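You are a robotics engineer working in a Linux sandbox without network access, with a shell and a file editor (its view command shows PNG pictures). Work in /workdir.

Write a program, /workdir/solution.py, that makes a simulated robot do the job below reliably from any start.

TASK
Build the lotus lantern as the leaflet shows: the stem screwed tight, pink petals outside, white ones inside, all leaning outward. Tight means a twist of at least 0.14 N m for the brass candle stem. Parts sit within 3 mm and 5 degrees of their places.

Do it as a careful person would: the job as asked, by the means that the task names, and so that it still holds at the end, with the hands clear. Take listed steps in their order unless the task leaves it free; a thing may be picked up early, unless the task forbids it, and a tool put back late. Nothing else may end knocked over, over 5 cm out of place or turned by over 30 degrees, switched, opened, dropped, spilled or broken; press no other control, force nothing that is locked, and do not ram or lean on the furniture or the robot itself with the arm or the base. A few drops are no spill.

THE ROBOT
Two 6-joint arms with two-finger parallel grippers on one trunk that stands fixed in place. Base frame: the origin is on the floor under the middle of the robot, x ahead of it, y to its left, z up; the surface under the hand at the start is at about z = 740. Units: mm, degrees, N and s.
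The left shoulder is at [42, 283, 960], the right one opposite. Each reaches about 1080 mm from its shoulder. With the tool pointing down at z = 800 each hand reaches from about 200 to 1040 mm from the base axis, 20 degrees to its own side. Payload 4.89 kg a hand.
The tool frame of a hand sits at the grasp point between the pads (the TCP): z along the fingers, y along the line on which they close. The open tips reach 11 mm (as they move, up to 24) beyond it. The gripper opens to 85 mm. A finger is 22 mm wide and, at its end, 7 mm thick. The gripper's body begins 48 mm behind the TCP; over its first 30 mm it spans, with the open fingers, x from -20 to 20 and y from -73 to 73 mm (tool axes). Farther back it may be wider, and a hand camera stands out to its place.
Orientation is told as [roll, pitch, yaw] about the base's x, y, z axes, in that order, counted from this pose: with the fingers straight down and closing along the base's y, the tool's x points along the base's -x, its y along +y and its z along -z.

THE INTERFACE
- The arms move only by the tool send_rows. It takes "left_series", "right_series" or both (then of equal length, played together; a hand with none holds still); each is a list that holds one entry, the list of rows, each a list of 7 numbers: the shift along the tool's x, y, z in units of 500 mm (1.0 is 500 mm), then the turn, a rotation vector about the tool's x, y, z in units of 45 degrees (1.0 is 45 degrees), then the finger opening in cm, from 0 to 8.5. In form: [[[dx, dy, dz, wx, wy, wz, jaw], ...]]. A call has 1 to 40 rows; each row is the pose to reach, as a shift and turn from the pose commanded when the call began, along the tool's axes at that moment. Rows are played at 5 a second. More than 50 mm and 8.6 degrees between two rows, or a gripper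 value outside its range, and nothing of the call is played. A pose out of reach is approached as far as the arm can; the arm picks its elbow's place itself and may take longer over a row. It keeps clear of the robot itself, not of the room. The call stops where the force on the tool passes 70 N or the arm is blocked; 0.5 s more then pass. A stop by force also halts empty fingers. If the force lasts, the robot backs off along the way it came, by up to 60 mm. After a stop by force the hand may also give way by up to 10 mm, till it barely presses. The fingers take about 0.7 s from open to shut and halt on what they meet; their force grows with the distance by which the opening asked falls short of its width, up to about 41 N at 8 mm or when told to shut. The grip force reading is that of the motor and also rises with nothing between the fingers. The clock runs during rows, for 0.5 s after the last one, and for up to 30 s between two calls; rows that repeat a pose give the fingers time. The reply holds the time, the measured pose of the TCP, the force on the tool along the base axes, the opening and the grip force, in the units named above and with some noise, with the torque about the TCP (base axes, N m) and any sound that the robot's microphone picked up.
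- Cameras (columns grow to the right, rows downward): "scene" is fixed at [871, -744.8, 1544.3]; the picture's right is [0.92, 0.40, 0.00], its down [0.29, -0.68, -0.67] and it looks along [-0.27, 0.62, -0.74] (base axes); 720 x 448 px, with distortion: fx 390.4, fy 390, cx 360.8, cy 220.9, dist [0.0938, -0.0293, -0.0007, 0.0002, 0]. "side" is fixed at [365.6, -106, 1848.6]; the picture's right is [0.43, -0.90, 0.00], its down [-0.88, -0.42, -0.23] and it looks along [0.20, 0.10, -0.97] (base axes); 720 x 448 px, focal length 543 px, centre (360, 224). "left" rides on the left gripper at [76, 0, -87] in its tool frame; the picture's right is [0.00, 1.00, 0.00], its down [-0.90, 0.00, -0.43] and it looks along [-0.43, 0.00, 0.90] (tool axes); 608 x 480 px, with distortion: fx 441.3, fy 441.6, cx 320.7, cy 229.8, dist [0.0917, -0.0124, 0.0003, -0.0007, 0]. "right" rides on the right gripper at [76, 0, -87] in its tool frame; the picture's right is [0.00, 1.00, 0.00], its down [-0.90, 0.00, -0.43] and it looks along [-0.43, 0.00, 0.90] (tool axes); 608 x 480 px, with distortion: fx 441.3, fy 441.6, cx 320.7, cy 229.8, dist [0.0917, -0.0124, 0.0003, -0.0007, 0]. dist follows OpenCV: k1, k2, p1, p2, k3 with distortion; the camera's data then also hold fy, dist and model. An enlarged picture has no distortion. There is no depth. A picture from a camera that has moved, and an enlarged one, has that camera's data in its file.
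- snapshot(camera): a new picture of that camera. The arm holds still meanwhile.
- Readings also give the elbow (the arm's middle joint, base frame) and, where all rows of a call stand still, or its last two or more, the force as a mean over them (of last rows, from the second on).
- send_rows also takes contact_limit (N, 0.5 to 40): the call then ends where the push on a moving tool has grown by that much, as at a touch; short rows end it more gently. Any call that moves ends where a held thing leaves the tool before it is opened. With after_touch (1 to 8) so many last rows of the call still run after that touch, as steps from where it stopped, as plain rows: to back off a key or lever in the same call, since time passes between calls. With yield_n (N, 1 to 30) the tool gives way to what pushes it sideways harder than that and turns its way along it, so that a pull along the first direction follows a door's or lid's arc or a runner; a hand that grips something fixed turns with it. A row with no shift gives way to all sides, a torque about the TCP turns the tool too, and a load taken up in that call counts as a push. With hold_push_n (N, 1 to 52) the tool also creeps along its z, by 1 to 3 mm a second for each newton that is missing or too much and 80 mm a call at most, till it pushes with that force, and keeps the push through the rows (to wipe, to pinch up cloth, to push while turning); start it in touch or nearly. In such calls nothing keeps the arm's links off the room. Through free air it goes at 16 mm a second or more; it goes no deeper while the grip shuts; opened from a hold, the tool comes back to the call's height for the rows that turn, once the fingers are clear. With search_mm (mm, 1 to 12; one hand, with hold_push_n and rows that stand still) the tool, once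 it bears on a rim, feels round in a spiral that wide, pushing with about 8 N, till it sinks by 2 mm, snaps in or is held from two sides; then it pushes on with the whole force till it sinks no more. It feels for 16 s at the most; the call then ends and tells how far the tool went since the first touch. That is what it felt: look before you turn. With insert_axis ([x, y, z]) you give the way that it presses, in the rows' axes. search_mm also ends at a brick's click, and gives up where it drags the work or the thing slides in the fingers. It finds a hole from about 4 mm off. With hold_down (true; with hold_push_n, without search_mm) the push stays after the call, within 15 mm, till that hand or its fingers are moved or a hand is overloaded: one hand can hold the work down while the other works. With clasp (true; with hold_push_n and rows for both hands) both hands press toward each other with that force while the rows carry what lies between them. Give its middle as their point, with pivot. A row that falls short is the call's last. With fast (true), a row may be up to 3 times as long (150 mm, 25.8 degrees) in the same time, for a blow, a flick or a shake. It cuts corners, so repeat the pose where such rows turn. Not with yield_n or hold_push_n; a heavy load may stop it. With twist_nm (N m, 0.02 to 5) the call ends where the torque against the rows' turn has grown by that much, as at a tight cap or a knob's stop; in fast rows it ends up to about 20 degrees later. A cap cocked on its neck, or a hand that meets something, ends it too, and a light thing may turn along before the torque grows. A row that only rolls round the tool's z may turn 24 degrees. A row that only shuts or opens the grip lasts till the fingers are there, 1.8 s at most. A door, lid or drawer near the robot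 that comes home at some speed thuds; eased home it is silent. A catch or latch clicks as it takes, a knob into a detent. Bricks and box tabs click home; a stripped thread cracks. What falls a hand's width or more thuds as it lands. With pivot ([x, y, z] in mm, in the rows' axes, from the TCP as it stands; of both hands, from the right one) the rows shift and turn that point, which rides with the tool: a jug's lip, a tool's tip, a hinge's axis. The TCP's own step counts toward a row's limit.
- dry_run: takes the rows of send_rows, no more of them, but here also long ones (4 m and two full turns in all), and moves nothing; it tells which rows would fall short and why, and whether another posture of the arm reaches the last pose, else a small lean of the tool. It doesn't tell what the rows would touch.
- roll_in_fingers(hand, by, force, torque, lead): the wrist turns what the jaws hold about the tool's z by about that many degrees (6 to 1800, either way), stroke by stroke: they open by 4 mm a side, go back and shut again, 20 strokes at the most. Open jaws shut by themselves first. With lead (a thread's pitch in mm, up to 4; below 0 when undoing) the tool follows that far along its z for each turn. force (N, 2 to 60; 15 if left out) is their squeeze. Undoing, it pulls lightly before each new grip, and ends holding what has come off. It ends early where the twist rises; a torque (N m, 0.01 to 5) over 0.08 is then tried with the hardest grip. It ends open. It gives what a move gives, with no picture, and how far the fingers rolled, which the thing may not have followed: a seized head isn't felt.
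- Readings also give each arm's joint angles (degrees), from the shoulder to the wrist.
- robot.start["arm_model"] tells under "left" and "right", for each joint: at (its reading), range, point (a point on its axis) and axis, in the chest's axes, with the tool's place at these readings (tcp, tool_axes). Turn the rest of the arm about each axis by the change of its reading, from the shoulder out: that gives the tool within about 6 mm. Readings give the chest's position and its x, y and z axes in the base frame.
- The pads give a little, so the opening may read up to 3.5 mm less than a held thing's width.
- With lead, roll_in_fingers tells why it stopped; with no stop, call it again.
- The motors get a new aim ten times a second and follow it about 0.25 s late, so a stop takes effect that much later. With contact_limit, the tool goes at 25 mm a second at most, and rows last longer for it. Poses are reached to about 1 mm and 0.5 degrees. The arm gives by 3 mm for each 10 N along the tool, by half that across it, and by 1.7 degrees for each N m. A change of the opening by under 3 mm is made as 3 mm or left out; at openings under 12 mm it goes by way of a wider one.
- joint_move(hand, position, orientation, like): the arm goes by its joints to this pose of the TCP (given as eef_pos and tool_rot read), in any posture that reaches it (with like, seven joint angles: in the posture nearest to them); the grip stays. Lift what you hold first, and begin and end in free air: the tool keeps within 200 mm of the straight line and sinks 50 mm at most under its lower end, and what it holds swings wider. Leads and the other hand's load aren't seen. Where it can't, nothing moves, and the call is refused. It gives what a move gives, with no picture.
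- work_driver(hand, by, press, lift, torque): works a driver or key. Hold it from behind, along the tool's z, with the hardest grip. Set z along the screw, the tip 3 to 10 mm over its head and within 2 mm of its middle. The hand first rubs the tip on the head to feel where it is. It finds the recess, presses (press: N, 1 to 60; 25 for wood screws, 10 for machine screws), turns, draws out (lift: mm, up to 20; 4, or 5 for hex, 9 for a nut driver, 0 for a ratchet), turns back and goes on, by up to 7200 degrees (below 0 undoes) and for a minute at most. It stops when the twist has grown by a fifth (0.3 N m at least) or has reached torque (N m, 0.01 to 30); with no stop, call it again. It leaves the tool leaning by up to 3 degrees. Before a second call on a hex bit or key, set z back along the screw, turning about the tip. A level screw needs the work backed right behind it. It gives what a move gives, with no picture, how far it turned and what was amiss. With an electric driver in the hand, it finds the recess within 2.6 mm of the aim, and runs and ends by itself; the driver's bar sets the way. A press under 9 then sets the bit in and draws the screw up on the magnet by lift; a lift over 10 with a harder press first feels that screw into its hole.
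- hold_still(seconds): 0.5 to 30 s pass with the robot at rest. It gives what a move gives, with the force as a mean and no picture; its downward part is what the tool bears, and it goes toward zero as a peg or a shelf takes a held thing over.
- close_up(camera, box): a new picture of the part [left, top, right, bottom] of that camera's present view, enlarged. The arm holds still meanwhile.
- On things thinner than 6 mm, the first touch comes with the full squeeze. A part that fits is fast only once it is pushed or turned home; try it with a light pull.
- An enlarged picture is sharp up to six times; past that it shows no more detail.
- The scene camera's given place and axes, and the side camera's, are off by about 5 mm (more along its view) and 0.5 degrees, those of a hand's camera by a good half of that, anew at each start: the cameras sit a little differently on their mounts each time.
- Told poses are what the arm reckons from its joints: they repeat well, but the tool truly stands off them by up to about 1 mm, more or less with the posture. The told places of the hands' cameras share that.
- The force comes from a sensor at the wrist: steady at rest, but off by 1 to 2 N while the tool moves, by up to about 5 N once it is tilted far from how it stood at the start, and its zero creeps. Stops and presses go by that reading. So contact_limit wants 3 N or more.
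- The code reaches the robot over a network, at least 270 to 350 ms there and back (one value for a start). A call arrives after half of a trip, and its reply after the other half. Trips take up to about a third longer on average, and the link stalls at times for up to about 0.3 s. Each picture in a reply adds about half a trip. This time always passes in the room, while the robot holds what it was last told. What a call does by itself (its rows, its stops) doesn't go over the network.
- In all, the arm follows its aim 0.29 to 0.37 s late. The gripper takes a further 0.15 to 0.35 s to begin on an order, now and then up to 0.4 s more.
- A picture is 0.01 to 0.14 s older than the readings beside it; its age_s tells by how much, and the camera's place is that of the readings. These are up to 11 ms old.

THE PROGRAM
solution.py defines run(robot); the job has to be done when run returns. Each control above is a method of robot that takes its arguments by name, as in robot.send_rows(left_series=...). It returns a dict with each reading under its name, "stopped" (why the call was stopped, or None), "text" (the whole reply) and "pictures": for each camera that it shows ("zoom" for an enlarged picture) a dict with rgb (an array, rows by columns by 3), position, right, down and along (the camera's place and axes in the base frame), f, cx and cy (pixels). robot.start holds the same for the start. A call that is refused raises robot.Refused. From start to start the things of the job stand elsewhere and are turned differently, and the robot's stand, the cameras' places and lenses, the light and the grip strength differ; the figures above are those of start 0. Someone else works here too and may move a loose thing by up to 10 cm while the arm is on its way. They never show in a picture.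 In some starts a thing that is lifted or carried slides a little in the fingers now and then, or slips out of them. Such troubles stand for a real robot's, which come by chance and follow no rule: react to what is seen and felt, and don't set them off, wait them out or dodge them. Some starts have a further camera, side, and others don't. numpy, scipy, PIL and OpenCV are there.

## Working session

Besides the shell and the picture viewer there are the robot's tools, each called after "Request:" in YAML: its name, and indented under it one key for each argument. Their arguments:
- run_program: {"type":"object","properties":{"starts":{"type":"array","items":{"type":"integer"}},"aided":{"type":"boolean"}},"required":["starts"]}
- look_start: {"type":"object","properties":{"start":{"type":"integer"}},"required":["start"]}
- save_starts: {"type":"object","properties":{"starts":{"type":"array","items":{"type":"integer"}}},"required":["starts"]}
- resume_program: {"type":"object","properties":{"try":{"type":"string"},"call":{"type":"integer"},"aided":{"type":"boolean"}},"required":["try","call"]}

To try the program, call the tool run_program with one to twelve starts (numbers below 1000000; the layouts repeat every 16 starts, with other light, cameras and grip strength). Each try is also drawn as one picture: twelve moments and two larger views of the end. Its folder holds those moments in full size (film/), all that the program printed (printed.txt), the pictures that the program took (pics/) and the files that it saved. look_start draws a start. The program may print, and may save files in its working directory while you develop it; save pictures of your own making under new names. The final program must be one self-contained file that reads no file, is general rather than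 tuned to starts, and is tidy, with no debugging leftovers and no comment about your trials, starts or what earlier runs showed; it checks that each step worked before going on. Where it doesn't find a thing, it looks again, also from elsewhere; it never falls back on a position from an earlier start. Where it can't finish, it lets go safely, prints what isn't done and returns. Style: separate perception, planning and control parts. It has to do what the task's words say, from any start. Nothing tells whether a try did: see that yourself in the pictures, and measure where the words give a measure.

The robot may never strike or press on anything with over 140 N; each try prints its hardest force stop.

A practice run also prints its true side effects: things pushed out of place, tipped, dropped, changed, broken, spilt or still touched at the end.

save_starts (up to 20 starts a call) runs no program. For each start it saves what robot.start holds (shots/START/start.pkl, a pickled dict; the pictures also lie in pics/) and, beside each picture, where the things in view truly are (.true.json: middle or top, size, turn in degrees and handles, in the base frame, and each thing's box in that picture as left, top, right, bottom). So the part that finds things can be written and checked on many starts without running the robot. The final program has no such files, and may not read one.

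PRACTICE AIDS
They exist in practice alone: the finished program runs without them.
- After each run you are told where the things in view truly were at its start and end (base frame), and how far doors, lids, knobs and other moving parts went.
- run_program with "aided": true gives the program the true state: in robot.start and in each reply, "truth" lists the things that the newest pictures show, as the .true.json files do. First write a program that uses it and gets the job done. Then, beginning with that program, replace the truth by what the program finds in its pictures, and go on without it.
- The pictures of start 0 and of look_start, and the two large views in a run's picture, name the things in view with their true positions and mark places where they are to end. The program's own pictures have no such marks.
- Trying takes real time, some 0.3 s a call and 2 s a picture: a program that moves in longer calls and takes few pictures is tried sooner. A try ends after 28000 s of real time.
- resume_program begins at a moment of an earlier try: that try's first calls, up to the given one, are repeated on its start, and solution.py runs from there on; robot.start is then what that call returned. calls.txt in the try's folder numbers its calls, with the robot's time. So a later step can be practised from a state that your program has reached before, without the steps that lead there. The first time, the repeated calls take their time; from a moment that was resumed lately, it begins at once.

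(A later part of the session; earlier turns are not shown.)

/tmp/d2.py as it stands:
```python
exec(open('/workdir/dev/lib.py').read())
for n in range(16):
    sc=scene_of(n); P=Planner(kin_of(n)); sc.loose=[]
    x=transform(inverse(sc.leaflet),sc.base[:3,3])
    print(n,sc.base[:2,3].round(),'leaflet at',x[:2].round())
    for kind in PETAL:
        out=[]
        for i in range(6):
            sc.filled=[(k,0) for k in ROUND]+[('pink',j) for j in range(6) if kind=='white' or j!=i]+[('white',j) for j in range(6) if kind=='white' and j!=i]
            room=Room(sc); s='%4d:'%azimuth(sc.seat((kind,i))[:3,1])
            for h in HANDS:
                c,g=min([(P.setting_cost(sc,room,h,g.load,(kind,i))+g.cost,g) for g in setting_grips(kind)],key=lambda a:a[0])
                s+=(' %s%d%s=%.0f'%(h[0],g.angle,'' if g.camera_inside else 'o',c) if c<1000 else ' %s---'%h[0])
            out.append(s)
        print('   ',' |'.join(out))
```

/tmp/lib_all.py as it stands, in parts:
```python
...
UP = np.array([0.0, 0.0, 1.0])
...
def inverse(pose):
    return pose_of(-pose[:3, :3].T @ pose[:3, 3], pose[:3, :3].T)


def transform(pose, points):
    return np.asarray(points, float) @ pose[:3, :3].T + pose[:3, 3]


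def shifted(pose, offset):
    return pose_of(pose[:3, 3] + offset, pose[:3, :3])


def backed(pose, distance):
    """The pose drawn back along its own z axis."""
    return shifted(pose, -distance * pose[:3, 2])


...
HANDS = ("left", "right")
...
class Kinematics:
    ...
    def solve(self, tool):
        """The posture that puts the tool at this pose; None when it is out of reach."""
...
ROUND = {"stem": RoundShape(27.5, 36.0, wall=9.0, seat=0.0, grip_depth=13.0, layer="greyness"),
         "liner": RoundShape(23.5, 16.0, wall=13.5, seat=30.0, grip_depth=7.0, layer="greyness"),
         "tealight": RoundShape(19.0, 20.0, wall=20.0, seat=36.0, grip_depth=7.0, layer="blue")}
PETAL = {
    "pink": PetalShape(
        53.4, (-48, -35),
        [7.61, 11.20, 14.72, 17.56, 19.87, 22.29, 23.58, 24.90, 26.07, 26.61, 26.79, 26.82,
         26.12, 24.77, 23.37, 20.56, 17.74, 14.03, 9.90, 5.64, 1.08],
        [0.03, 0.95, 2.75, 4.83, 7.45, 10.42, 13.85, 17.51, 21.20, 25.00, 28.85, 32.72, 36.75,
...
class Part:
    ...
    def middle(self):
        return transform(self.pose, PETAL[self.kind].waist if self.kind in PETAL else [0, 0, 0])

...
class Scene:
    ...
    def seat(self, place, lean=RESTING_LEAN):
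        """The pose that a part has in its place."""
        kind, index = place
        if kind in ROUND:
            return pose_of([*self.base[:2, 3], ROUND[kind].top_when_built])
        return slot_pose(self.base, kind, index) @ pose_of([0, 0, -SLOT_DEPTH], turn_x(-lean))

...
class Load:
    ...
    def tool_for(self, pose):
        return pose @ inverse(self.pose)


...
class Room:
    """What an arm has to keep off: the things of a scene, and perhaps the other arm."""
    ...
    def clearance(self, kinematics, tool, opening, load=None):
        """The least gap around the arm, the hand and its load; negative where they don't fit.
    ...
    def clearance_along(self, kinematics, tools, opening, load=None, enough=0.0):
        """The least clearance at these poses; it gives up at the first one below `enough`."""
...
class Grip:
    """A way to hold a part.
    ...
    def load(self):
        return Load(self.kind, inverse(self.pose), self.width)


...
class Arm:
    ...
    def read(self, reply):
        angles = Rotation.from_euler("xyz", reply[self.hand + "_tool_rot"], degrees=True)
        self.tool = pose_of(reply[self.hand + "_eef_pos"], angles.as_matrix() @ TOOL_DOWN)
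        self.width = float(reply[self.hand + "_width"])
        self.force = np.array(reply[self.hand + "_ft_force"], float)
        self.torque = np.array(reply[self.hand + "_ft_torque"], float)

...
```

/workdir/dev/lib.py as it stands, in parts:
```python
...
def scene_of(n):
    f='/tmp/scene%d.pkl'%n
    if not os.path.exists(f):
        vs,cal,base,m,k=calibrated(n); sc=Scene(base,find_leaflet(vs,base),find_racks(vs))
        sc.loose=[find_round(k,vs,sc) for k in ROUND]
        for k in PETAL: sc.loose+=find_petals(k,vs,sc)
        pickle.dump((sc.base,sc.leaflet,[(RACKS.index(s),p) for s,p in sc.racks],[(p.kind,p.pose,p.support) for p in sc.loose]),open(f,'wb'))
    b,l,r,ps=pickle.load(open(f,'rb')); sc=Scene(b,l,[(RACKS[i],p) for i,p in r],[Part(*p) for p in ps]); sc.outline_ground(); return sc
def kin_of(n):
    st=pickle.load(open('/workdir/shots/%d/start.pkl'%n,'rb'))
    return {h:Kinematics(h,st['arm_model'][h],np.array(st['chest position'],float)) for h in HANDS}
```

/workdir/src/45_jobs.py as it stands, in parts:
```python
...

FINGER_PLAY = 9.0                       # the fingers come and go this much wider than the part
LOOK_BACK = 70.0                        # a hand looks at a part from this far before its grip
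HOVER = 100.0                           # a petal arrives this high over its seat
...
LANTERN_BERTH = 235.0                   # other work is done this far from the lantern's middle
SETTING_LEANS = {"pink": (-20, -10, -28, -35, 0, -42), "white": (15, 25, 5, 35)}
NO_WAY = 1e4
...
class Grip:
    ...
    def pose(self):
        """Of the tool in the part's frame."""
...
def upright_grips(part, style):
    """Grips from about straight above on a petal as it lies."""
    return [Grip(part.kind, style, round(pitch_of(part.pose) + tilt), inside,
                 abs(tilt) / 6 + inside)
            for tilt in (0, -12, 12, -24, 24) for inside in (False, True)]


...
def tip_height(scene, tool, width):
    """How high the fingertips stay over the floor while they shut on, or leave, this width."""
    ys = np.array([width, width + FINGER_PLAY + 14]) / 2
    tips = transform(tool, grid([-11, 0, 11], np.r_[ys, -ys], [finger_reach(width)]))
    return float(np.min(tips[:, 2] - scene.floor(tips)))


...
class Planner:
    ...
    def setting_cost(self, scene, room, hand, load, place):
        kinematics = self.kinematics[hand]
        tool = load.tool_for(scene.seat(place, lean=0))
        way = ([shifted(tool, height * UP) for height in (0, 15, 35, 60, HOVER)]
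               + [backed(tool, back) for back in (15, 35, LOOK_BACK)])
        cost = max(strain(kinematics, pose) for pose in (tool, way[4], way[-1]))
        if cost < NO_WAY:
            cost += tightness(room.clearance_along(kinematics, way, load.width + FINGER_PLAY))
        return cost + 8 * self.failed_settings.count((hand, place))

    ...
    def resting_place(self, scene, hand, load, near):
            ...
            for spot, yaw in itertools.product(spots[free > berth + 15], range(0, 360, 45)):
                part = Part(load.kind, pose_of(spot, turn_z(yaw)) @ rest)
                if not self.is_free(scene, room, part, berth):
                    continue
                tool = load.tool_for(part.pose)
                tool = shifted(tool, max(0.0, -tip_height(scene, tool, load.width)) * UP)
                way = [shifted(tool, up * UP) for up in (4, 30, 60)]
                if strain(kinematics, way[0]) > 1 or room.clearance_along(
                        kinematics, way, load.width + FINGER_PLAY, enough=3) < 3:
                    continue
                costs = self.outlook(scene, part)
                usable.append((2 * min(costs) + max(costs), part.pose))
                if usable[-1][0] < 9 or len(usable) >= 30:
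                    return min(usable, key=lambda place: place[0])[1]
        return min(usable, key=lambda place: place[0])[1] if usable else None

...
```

```bash
cd /workdir && export OMP_NUM_THREADS=1 && cat > /tmp/d3.py <<'P'
exec(open('/workdir/dev/lib.py').read())
for n,i in ((2,5),(15,5),(15,3)):
    sc=scene_of(n); K=kin_of(n); sc.loose=[]
    kind='white'
    sc.filled=[(k,0) for k in ROUND]+[('pink',j) for j in range(6)]+[('white',j) for j in range(6) if j!=i]
    room=Room(sc)
    for h in HANDS:
        for lean in (25,15,5,-5,-12,-20):
            g=Grip('white','waist',lean); tool=g.load.tool_for(sc.seat((kind,i),0))
            way=[shifted(tool,z*UP) for z in (0,15,35,60,100)]+[backed(tool,70)]
            ps=[K[h].solve(t) for t in way]
            print(n,h,lean,[None if p is None else round(p.leeway) for p in ps],[round(room.clearance(K[h],t,50.3),1) for t in way],None if ps[0] is None else ps[0].joints.round())
print(K['left'].upper,K['left'].fore,K['left'].wrist_length,K['left'].tool_length)
P
python3 /tmp/d3.py | sed 's/np.float64//g'
```

```text
2 left 25 [None, None, None, None, None, None] [-40.0, -40.0, -40.0, -40.0, -40.0, -40.0] None
2 left 15 [None, None, None, None, None, None] [-40.0, -40.0, -40.0, -40.0, -40.0, -40.0] None
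2 left 5 [15, 14, 12, 9, 1, 3] [(-0.0), (5.9), (14.2), (23.6), (40.0), (29.9)] [20. 68. 29. 93. 88. 21.]
2 left -5 [33, 32, 31, 29, 26, 30] [(-0.0), (3.9), (14.2), (22.9), (40.0), (28.6)] [ 21.  60.  47. 112.  92.  23.]
2 left -12 [41, 41, 40, 39, 36, 42] [(-0.6), (3.9), (13.3), (21.9), (40.0), (27.9)] [ 22.  57.  55. 124.  95.  23.]
2 left -20 [49, 49, 48, 47, 45, 52] [(-1.4), (3.9), (11.9), (20.9), (40.0), (27.6)] [ 23.  55.  63. 137.  98.  23.]
2 right 25 [None, None, None, None, None, None] [-40.0, -40.0, -40.0, -40.0, -40.0, -40.0] None
2 right 15 [None, None, None, None, None, None] [-40.0, -40.0, -40.0, -40.0, -40.0, -40.0] None
2 right 5 [21, 20, 18, 15, 10, 11] [(-0.0), (5.9), (14.2), (23.6), (40.0), (29.9)] [19. 65. 35. 95. 88. 18.]
2 right -5 [37, 36, 35, 34, 30, 35] [(-0.0), (3.9), (14.2), (22.9), (40.0), (28.6)] [ 20.  58.  51. 114.  92.  19.]
2 right -12 [45, 45, 44, 43, 40, 46] [(-0.6), (3.9), (13.3), (21.9), (40.0), (27.9)] [ 20.  55.  59. 126.  94.  19.]
2 right -20 [53, 53, 52, 51, 49, 56] [(-1.4), (3.9), (11.9), (20.9), (40.0), (27.6)] [ 21.  53.  67. 139.  97.  19.]
15 left 25 [None, None, None, None, None, None] [-40.0, -40.0, -40.0, -40.0, -40.0, -40.0] None
15 left 15 [None, None, None, None, None, None] [-40.0, -40.0, -40.0, -40.0, -40.0, -40.0] None
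15 left 5 [None, None, None, None, None, None] [-40.0, -40.0, -40.0, -40.0, -40.0, -40.0] None
15 left -5 [14, 13, 11, 8, 1, 10] [(-0.0), (3.9), (14.2), (22.9), (40.0), (28.6)] [ 28.  70.  28. 102.  92.  28.]
15 left -12 [26, 25, 24, 22, 19, 27] [(-0.6), (3.9), (13.3), (21.9), (40.0), (27.9)] [ 29.  65.  40. 116.  96.  28.]
15 left -20 [36, 35, 34, 33, 31, 39] [(-1.4), (3.9), (11.9), (20.9), (40.0), (27.6)] [ 30.  62.  50. 129. 100.  29.]
15 right 25 [0, -3, -11, None, None, None] [(1.6), -40.0, -40.0, -40.0, -40.0, -40.0] [11. 75. 14. 64. 85. 10.]
15 right 15 [27, 26, 24, 22, 17, 12] [(1.6), (6.7), (14.2), (25.9), (40.0), (32.0)] [12. 62. 41. 88. 87. 11.]
15 right 5 [42, 42, 40, 39, 35, 36] [(-0.0), (5.9), (14.2), (23.6), (40.0), (29.9)] [ 12.  54.  56. 106.  89.  12.]
15 right -5 [54, 54, 53, 51, 49, 52] [(-0.0), (3.9), (14.2), (22.9), (40.0), (28.6)] [ 13.  50.  68. 123.  91.  13.]
15 right -12 [61, 61, 60, 59, 57, 62] [(-0.6), (3.9), (13.3), (21.9), (40.0), (27.9)] [ 14.  47.  75. 134.  93.  13.]
15 right -20 [65, 65, 65, 65, 64, 65] [(-1.4), (3.9), (11.9), (20.9), (40.0), (27.6)] [ 14.  46.  82. 147.  95.  13.]
15 left 25 [7, 6, 4, 0, None, None] [(1.6), (7.3), (14.2), -40.0, -40.0, -40.0] [ 40.  74.  21.  91. 115. -79.]
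15 left 15 [15, 14, 12, 9, 1, 3] [(1.6), (6.7), (14.2), (25.9), (40.0), (32.0)] [ 37.  69.  29.  96. 105. -83.]
15 left 5 [20, 19, 17, 15, 9, 13] [(-0.0), (5.9), (14.2), (23.6), (40.0), (29.9)] [ 34.  66.  34. 100.  95. -86.]
15 left -5 [24, 23, 22, 20, 15, 19] [(-0.0), (3.9), (14.2), (22.9), (40.0), (28.6)] [ 31.  64.  38. 103.  85. -89.]
15 left -12 [26, 26, 24, 22, 18, 22] [(-0.6), (3.9), (13.3), (21.9), (40.0), (27.9)] [ 29.  63.  40. 104.  78. -91.]
15 left -20 [28, 28, 27, 25, 21, 25] [(-1.4), (3.9), (11.9), (20.9), (40.0), (27.6)] [ 27.  63.  42. 104.  70. -93.]
15 right 25 [49, 49, 49, 49, 49, 49] [(1.6), (7.3), (14.2), (26.0), (40.0), (36.0)] [  3.  36. 101. 152.  69. 125.]
15 right 15 [48, 48, 48, 48, 48, 49] [(1.6), (6.7), (14.2), (25.9), (40.0), (32.0)] [  6.  37.  95. 141.  78. 127.]
15 right 5 [46, 46, 46, 46, 46, 46] [(-0.0), (5.9), (14.2), (23.6), (40.0), (29.9)] [  9.  39.  89. 130.  86. 129.]
15 right -5 [43, 43, 43, 43, 43, 43] [(-0.0), (3.9), (14.2), (22.9), (40.0), (28.6)] [ 12.  42.  81. 119.  94. 132.]
15 right -12 [41, 41, 41, 41, 41, 40] [(-0.6), (3.9), (13.3), (21.9), (40.0), (27.9)] [ 14.  44.  75. 111.  99. 134.]
15 right -20 [38, 38, 38, 38, 38, 37] [(-1.4), (3.9), (11.9), (20.9), (40.0), (27.6)] [ 15.  48.  68. 101. 104. 137.]
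425.03541474626377 392.0942974611539 100.02351000000007 242.03505000000013
```

```bash
cd /workdir && export OMP_NUM_THREADS=1 && python3 - <<'P'
f='src/45_jobs.py'; s=open(f).read()
s=s.replace('''FINGER_PLAY = 9.0                       # the fingers come and go this much wider than the part
''','''FINGER_PLAY = 9.0                       # the fingers come this much wider than the part
RELEASE_PLAY = 6.0                      # and leave it this much wider
''')
s=s.replace('"white": (15, 25, 5, 35)','"white": (15, 25, 5, -5, 35, -12)')
s=s.replace("room.clearance_along(kinematics, way, load.width + FINGER_PLAY))","room.clearance_along(kinematics, way, load.width + RELEASE_PLAY))")
s=s.replace("kinematics, way, load.width + FINGER_PLAY, enough=3)","kinematics, way, load.width + RELEASE_PLAY, enough=3)")
open(f,'w').write(s)
P
python3 /tmp/d2.py | grep -v "leaflet" | tr '|' '\n' | grep -E -- "---|o=|=1[0-9]" | tr '\n' '|'; cat > /tmp/d4.py <<'P'
exec(open('/workdir/dev/lib.py').read())
n=7
sc=scene_of(n); K=kin_of(n); P=Planner(K)
p=min(sc.loose,key=lambda p:np.linalg.norm(p.middle[:2]-[520,459]))
print(p.pose[:3,3],p.middle,transform(p.pose,PETAL['pink'].tip))
for s,r in sc.racks: print(transform(inverse(r),[p.pose[:3,3],p.middle,transform(p.pose,PETAL['pink'].tip)]),s.half)
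room=Room(sc)
for g in upright_grips(p,'tab'):
    t=p.pose@g.pose; print(g.angle,g.camera_inside,round(tip_height(sc,t,16),1),[round(room.clearance(K['left'],backed(t,b),25),1) for b in (0,3,10,25)])
P
python3 /tmp/d4.py
```

```text
 155: l-20o=14 r-20=0 | -54: l5=12 r25=4 |   5: l15=11 r15=11| 159: l-20o=14 r-20=0 | -50: l15=11 r25=4 | 151: l-20o=14 r-20=0 |      61: l25=4 r5=13 | -58: l--- r25=4 |   1: l--- r5=14| 149: l-20o=14 r-20=0 | -60: l5=12 r25=4 | 149: l-20o=14 r-20=0 | 149: l-20o=14 r-20=0 |-150: l-20=0 r-20o=14 |      37: l25=4 r5=12 | 157: l25o=18 r25=4 | -22: l5=12 r15=9| 148: l25o=18 r25=4 | -31: l5=12 r25=4| 151: l-20o=14 r-20=0 |-118: l15=10 r25=4 | -58: l--- r25=4 |   1: l--- r25=6| 159: l-20o=14 r-20=0 |-155: l25=4 r25o=18 | 150: l-20o=14 r-20=0 |-149: l-20=0 r-20o=14 | 150: l-10o=16 r-20=0 |-119: l5=14 r25=4 | -59: l--- r25=4 |   0: l--- r15=10|[576.   448.52 741.79] [520.01 459.18 754.32] [478.47 467.12 741.37]
[[ 64.19 129.04 -18.21]
 [  8.2  139.65  -5.68]
 [-33.36 147.55 -18.63]] [ 95. 112.]
[[ 62.87 690.01 -18.23]
 [  6.86 700.52  -5.71]
 [-34.71 708.36 -18.66]] [ 95. 100.]
-48 False -20.1 [np.float64(-9.3), np.float64(-6.7), np.float64(-3.2), np.float64(6.9)]
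-48 True -20.1 [np.float64(-9.3), np.float64(-6.7), np.float64(-3.2), np.float64(6.9)]
-60 False -22.2 [np.float64(-9.3), np.float64(-8.2), np.float64(-3.3), np.float64(6.6)]
-60 True -22.2 [np.float64(-9.3), np.float64(-8.2), np.float64(-3.3), np.float64(6.6)]
-36 False -19.9 [np.float64(-8.5), np.float64(-7.2), np.float64(-3.0), np.float64(3.6)]
-36 True -19.9 [np.float64(-8.5), np.float64(-7.2), np.float64(-3.0), np.float64(3.6)]
-72 False -24.0 [np.float64(-9.2), np.float64(-9.4), np.float64(-3.7), np.float64(3.2)]
-72 True -24.0 [np.float64(-9.2), np.float64(-9.4), np.float64(-3.7), np.float64(3.2)]
-24 False -19.5 [np.float64(-8.4), np.float64(-7.4), np.float64(-3.4), np.float64(1.0)]
-24 True -19.5 [np.float64(-8.4), np.float64(-7.4), np.float64(-3.4), np.float64(1.0)]
```

```bash
cd /workdir && cut -c1-260 runs/011_start0/printed.txt | tail -12; echo; cut -c1-260 runs/012_start0/printed.txt | tail -28; echo; grep -E "^try|^at|^pink|^out" runs/013_start3/printed.txt | cut -c1-200
```

```text
0.7122741621148994 [-0.17 -0.46  1.27  0.54 -0.59  0.48]
at pink t=272 [470.2 193.3 764.8] [-16.67  23.69  66.96] w 67.9 0.1 F [-0.1 -0.3 -0.2] T [ 0.02  0.01 -0.01] 
pink t=274 [470.3 193.5 764.9] [-16.67  23.69  66.96] w 53.4 40.7 F [-0.5  0.   0.3] T [ 0.01 -0.04  0.03] 
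held t=282 [559.9  75.  991. ] [-15.46 -15.77 -88.98] w 53.0 40.5 F [-0.4 -0.1 -1. ] T [-0.05 -0.03  0.02] 
0.7977553838647262 [-1.1  -0.26  0.28 -0.05 -2.65  3.32]
0.7832559972823621 [ 0.04  0.15 -0.1  -0.32  0.22 -0.43]
0.8453359099943567 [ 1.04 -0.04 -0.02 -0.    0.    0.01]
[-0.2   0.25  6.48]
ins t=320 [707.3  78.1 811.2] [ 12.95 -14.7   89.54] w 53.0 40.5 F [0.9 0.3 1.8] T [-0.09  0.15  0.07] stopped in row 15 (left hand): the force on the tool changed by as much as was asked; the commanded pose now lies on the row's line, as far along as the tool
[  0.21  -0.14 -12.52]
ins t=322 [707.3  78.1 811.2] [ 12.95 -14.7   89.54] w 53.0 40.7 F [0.9 0.3 1.3] T [-0.07  0.11  0.06] 
0.7457918419339276 [-0.09 -0.13  0.02 -0.49  0.17  0.23] [ -0.25  -0.22 -12.43] [-0.13  0.69 -0.17]

pink_free 0.12 [-1.19  4.15 -1.46 -2.67 -2.4  -0.2 ]
[ 3.78  1.27 -0.91] [-4.48 -3.73  2.41]
0.7599555668200275 [ 0.18  1.13  0.21  0.58 -0.01 -0.41]
at white t=346 [510.2 -63.  765.3] [  0.29   0.33 -83.2 ] w 28.1 0.2 F [0.4 0.5 0.8] T [-0.06  0.06  0.02] 
white t=348 [510.2 -63.  765.4] [  0.29   0.33 -83.2 ] w 16.0 40.5 F [0.7 0.7 0.9] T [-0.11  0.1   0.01] 
white_A 0.0 [0. 0. 0. 0. 0. 0.]
held t=357 [479.7  -5.8 884.6] [ 36.8  -36.95  84.37] w 16.0 40.8 F [ 1.  -2.3 -1.9] T [0.45 0.16 0.06] 
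white_B0 0.86 [-0.41  0.8  -1.77 -1.1  -0.56  0.36]
B at t=380 [479.5  52.7 915.1] [-35.99 -35.48 -84.97] w 56.2 0.1 F [-1.9  0.  -1.2] T [-0.14 -0.14  0.19] 
A t=380 [479.7  -5.9 884.6] [ 36.76 -36.97  84.28] w 16.0 40.8 F [ 0.7 -1.1 -1.5] T [0.3  0.13 0.03] 
B shut t=383 [480.4  53.  914.5] [-36.1  -35.51 -84.9 ] w 41.3 40.6 F [-1.4  0.9 -1.3] T [-0.16 -0.3   0.13] 
A t=383 [479.6  -5.9 884.6] [ 36.95 -36.79  84.31] w 16.0 40.6 F [-0.2 -2.6 -1.2] T [0.4  0.23 0.13] 
B alone t=385 [480.4  52.9 914.4] [-36.41 -35.36 -84.84] w 41.3 41.2 F [-1.9  0.3 -1.2] T [-0.19 -0.16  0.19] 
white_B1 0.77 [ 0.26 -0.34  1.84  0.57 -0.24 -0.09]
white_B2 0.92 [ 1.01  0.44 -2.08 -0.82  0.54 -0.02]
None 0.84 [ 0.05 -0.02 -0.   -0.02  0.01  0.19]
0.8834667447627274 [ 0.71 -0.29 -0.23 -0.   -0.   -0.02]
[0.35 0.68 6.16]
[-0.63  0.74  3.06]
[-0.32  0.69  5.96]
[-0.44  0.69  2.76]
[-0.27  0.78  6.16]
ins t=434 [676.4  36.7 818.1] [-15.45   9.35 116.13] w 41.3 40.9 F [-0.4  0.2  0.4] T [-0.07 -0.03  0.02] stopped in row 15 (left hand): the force on the tool changed by as much as was asked; the commanded pose now lies on the row's line, as far along as the t
[ -0.05   0.03 -13.21]
None 0.84 [ 0.01 -0.03  0.08  0.04  0.01 -0.09]
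[  0.     0.08 -13.15] [-0.22 -0.29 -0.2 ]
white_free 0.88 [-0.04  3.07 -1.38 -3.65  0.03  0.83]
[  0.13  -0.43 -13.68] [-3.87 -0.23  0.62]

at pink t=25 [567.1 305.8 803.6] [  0.61 -15.9    0.18] w 68.3 0.1 F [ 0.3 -0.9 -1.1] T [ 0.15 -0.01  0.08] 
pink t=28 [566.9 305.6 804. ] [  0.51 -16.     0.17] w 53.2 36.2 F [ 0.4 -1.1 -1. ] T [0.17 0.   0.1 ] 
out t=30 [568.  305.5 823.5] [  0.51 -15.9    0.17] w 53.2 36.4 F [ 0.5 -0.6 -2.4] T [ 0.1  -0.02  0.05] 
try 0 0 base [-0.5   0.35  0.  ] before [-0.45  0.42  0.78] after [ -0.11   0.22 -11.22] [ 1.  -2.1 -2.6]
try 0 0.6 base [-0.56  0.43  0.05] before [0.53 0.64 1.35] after [ 0.44  0.44 -1.31] [ 0.7 -1.7 -3. ]
try 0 -0.6 base [-0.6   0.53  0.08] before [-0.52 -0.97  1.6 ] after [ -0.23  -0.68 -10.8 ] [ 1.2 -1.9 -1.7]
try 0 1 base [-0.61  0.53  0.02] before [0.37 1.18 2.13] after [  0.08   0.88 -11.67] [ 0.6 -1.2 -2.3]
try 0 -1 base [-0.6   0.58  0.1 ] before [ 0.15 -1.26  0.96] after [  0.16  -0.26 -11.09] [ 1.7 -1.6 -2.1]
try 0 1.5 base [-0.7   0.8   0.03] before [-0.07  0.58  1.81] after [  0.02   0.9  -12.17] [ 1.9 -1.3 -3.2]
try 0 -1.5 base [-0.77  0.64  0.06] before [ 0.02 -1.19  2.03] after [ -0.12  -0.65 -10.87] [ 2.1 -2.1 -2.9]
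try 0.7 0 base [-0.71  0.67  0.06] before [ 0.66 -0.58  1.1 ] after [ 0.21 -0.56 -0.4 ] [ 0.5 -2.  -3.7]
try -0.7 0 base [-1.16  0.73  0.01] before [-0.07 -0.2   0.99] after [ -0.15  -0.01 -11.51] [ 1.2 -2.5 -2.8]
try 1.2 0 base [-0.67  0.77  0.02] before [ 1.8  -0.52  1.87] after [ 1.52 -0.59  0.17] [ 1.  -2.1 -3.6]
try -1.2 0 base [-0.61  0.61  0.  ] before [-1.69  0.16  1.88] after [-0.99  0.17 -0.82] [ 2.2 -2.7 -3. ]
try 0 0 base [-0.81  0.55  0.01] before [-0.81  1.32  1.38] after [ -0.53   0.81 -11.72] [ 2.3 -2.2 -2.4]
pink_free 0.85 [-0.25 -0.84  2.76 -0.09 -0.17 -0.13]
```

```bash
cd /workdir && cut -c1-200 runs/010_start0/printed.txt | head -22; grep -n "roll_in" dev/x1.py
```

```text
base [702.97 -14.71 763.22] 88.11250703510598 0.8004892594460737
grip t=204 [703.  -14.3 810.7] [-0.  -0.1 -0.2] w 55.0 39.9 F [0.3 0.3 0.2] T [-0.05  0.02  0.  ] 
turn t=206 [703.  -14.3 810.7] [-0.  -0.1 -0.2] w 55.0 39.9 F [ 0.6  0.  -0.2] T [-0.04  0.06  0.23] 
turn t=207 [703.  -14.3 810.7] [-0.  -0.1 -0.8] w 55.0 39.5 F [ 0.1  0.1 -0.2] T [-0.04  0.    0.24] 
turn t=208 [703.  -14.3 810.7] [-0.  -0.1 -2. ] w 55.0 40.2 F [ 0.2  0.1 -0.1] T [-0.04 -0.01  0.24] 
turn t=209 [703.  -14.3 810.7] [-0.  -0.1 -2.5] w 55.0 39.5 F [ 0.2  0.  -0.4] T [-0.04  0.    0.24] 
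turn t=210 [703.  -14.3 810.7] [-0.  -0.1 -3.2] w 55.0 39.3 F [ 0.2 -0.4  0.6] T [0.01 0.   0.23] 
turn t=211 [703.  -14.3 810.7] [-0.  -0.1 -3.8] w 55.0 39.8 F [-0.1  0.  -0.1] T [-0.04 -0.06  0.25] 
turn t=212 [703.  -14.3 810.7] [-0.  -0.1 -4.1] w 55.0 40.1 F [-0.9  0.  -0.1] T [-0.04 -0.16  0.51] 
turn t=213 [703.  -14.3 810.7] [-0.  -0.1 -4.7] w 55.0 39.3 F [-1.2 -0.3  0.6] T [-0.03 -0.11  0.58] 
base [702.9  -14.64 763.3 ] 87.6067210852176 0.803211452269274
liner t=229 [779.1 141.4 771.2] [-0.08 -0.08 90.  ] w 46.8 16.2 F [ 0.  -0.2  0.4] T [0.02 0.02 0.02] 
liner touch t=237 [702.9 -14.5 825.2] [-0.08 -0.08 90.  ] w 46.8 15.7 F [ 0.3 -0.2  0.7] T [0.01 0.05 0.02] stopped in row 10 (left hand): the force on the tool changed by as much as was asked; the co
tea t=249 [ 455.8 -327.1  777.1] [-0.2  0.  -0.1] w 37.8 12.2 F [-0.3  0.5  0.6] T [-0.07 -0.07  0.  ] 
tea touch t=258 [702.9 -14.3 837.3] [-0.2  0.  -0.1] w 37.8 12.3 F [0.1 0.3 0.9] T [-0.05  0.03  0.01] stopped in row 8 (right hand): the force on the tool changed by as much as was asked; the command
0.6134960112018549 [ 0.12 -0.08  0.42  0.36  0.08  0.4 ]
at pink t=270 [493.6 252.2 781.1] [-39.99  59.29  59.51] w 68.2 0.0 F [-1.9 -0.1 -0.7] T [-0.06 -0.05  0.18] stopped in row 2 (left hand): the force on the tool changed by as much as was asked; the co
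pink t=272 [493.6 252.3 781.2] [-39.99  59.29  59.51] w 0.0 32.7 F [-2.   0.3 -0.7] T [-0.07 -0.07  0.22] 
held t=284 [488.3 121.2 989.4] [  31.26    0.   -177.27] w 0.0 33.1 F [-0.6  1.1 -0.2] T [-0.18 -0.09 -0.02] 
0.11273976291160175 [-3.15 -0.07 -1.1   0.29 -4.1   0.01]
17:        r=robot.roll_in_fingers(hand='right',by=360,force=20,torque=0.18,lead=1.5); b.take_in(r); R.aim=R.tool; R.opening=R.width
```

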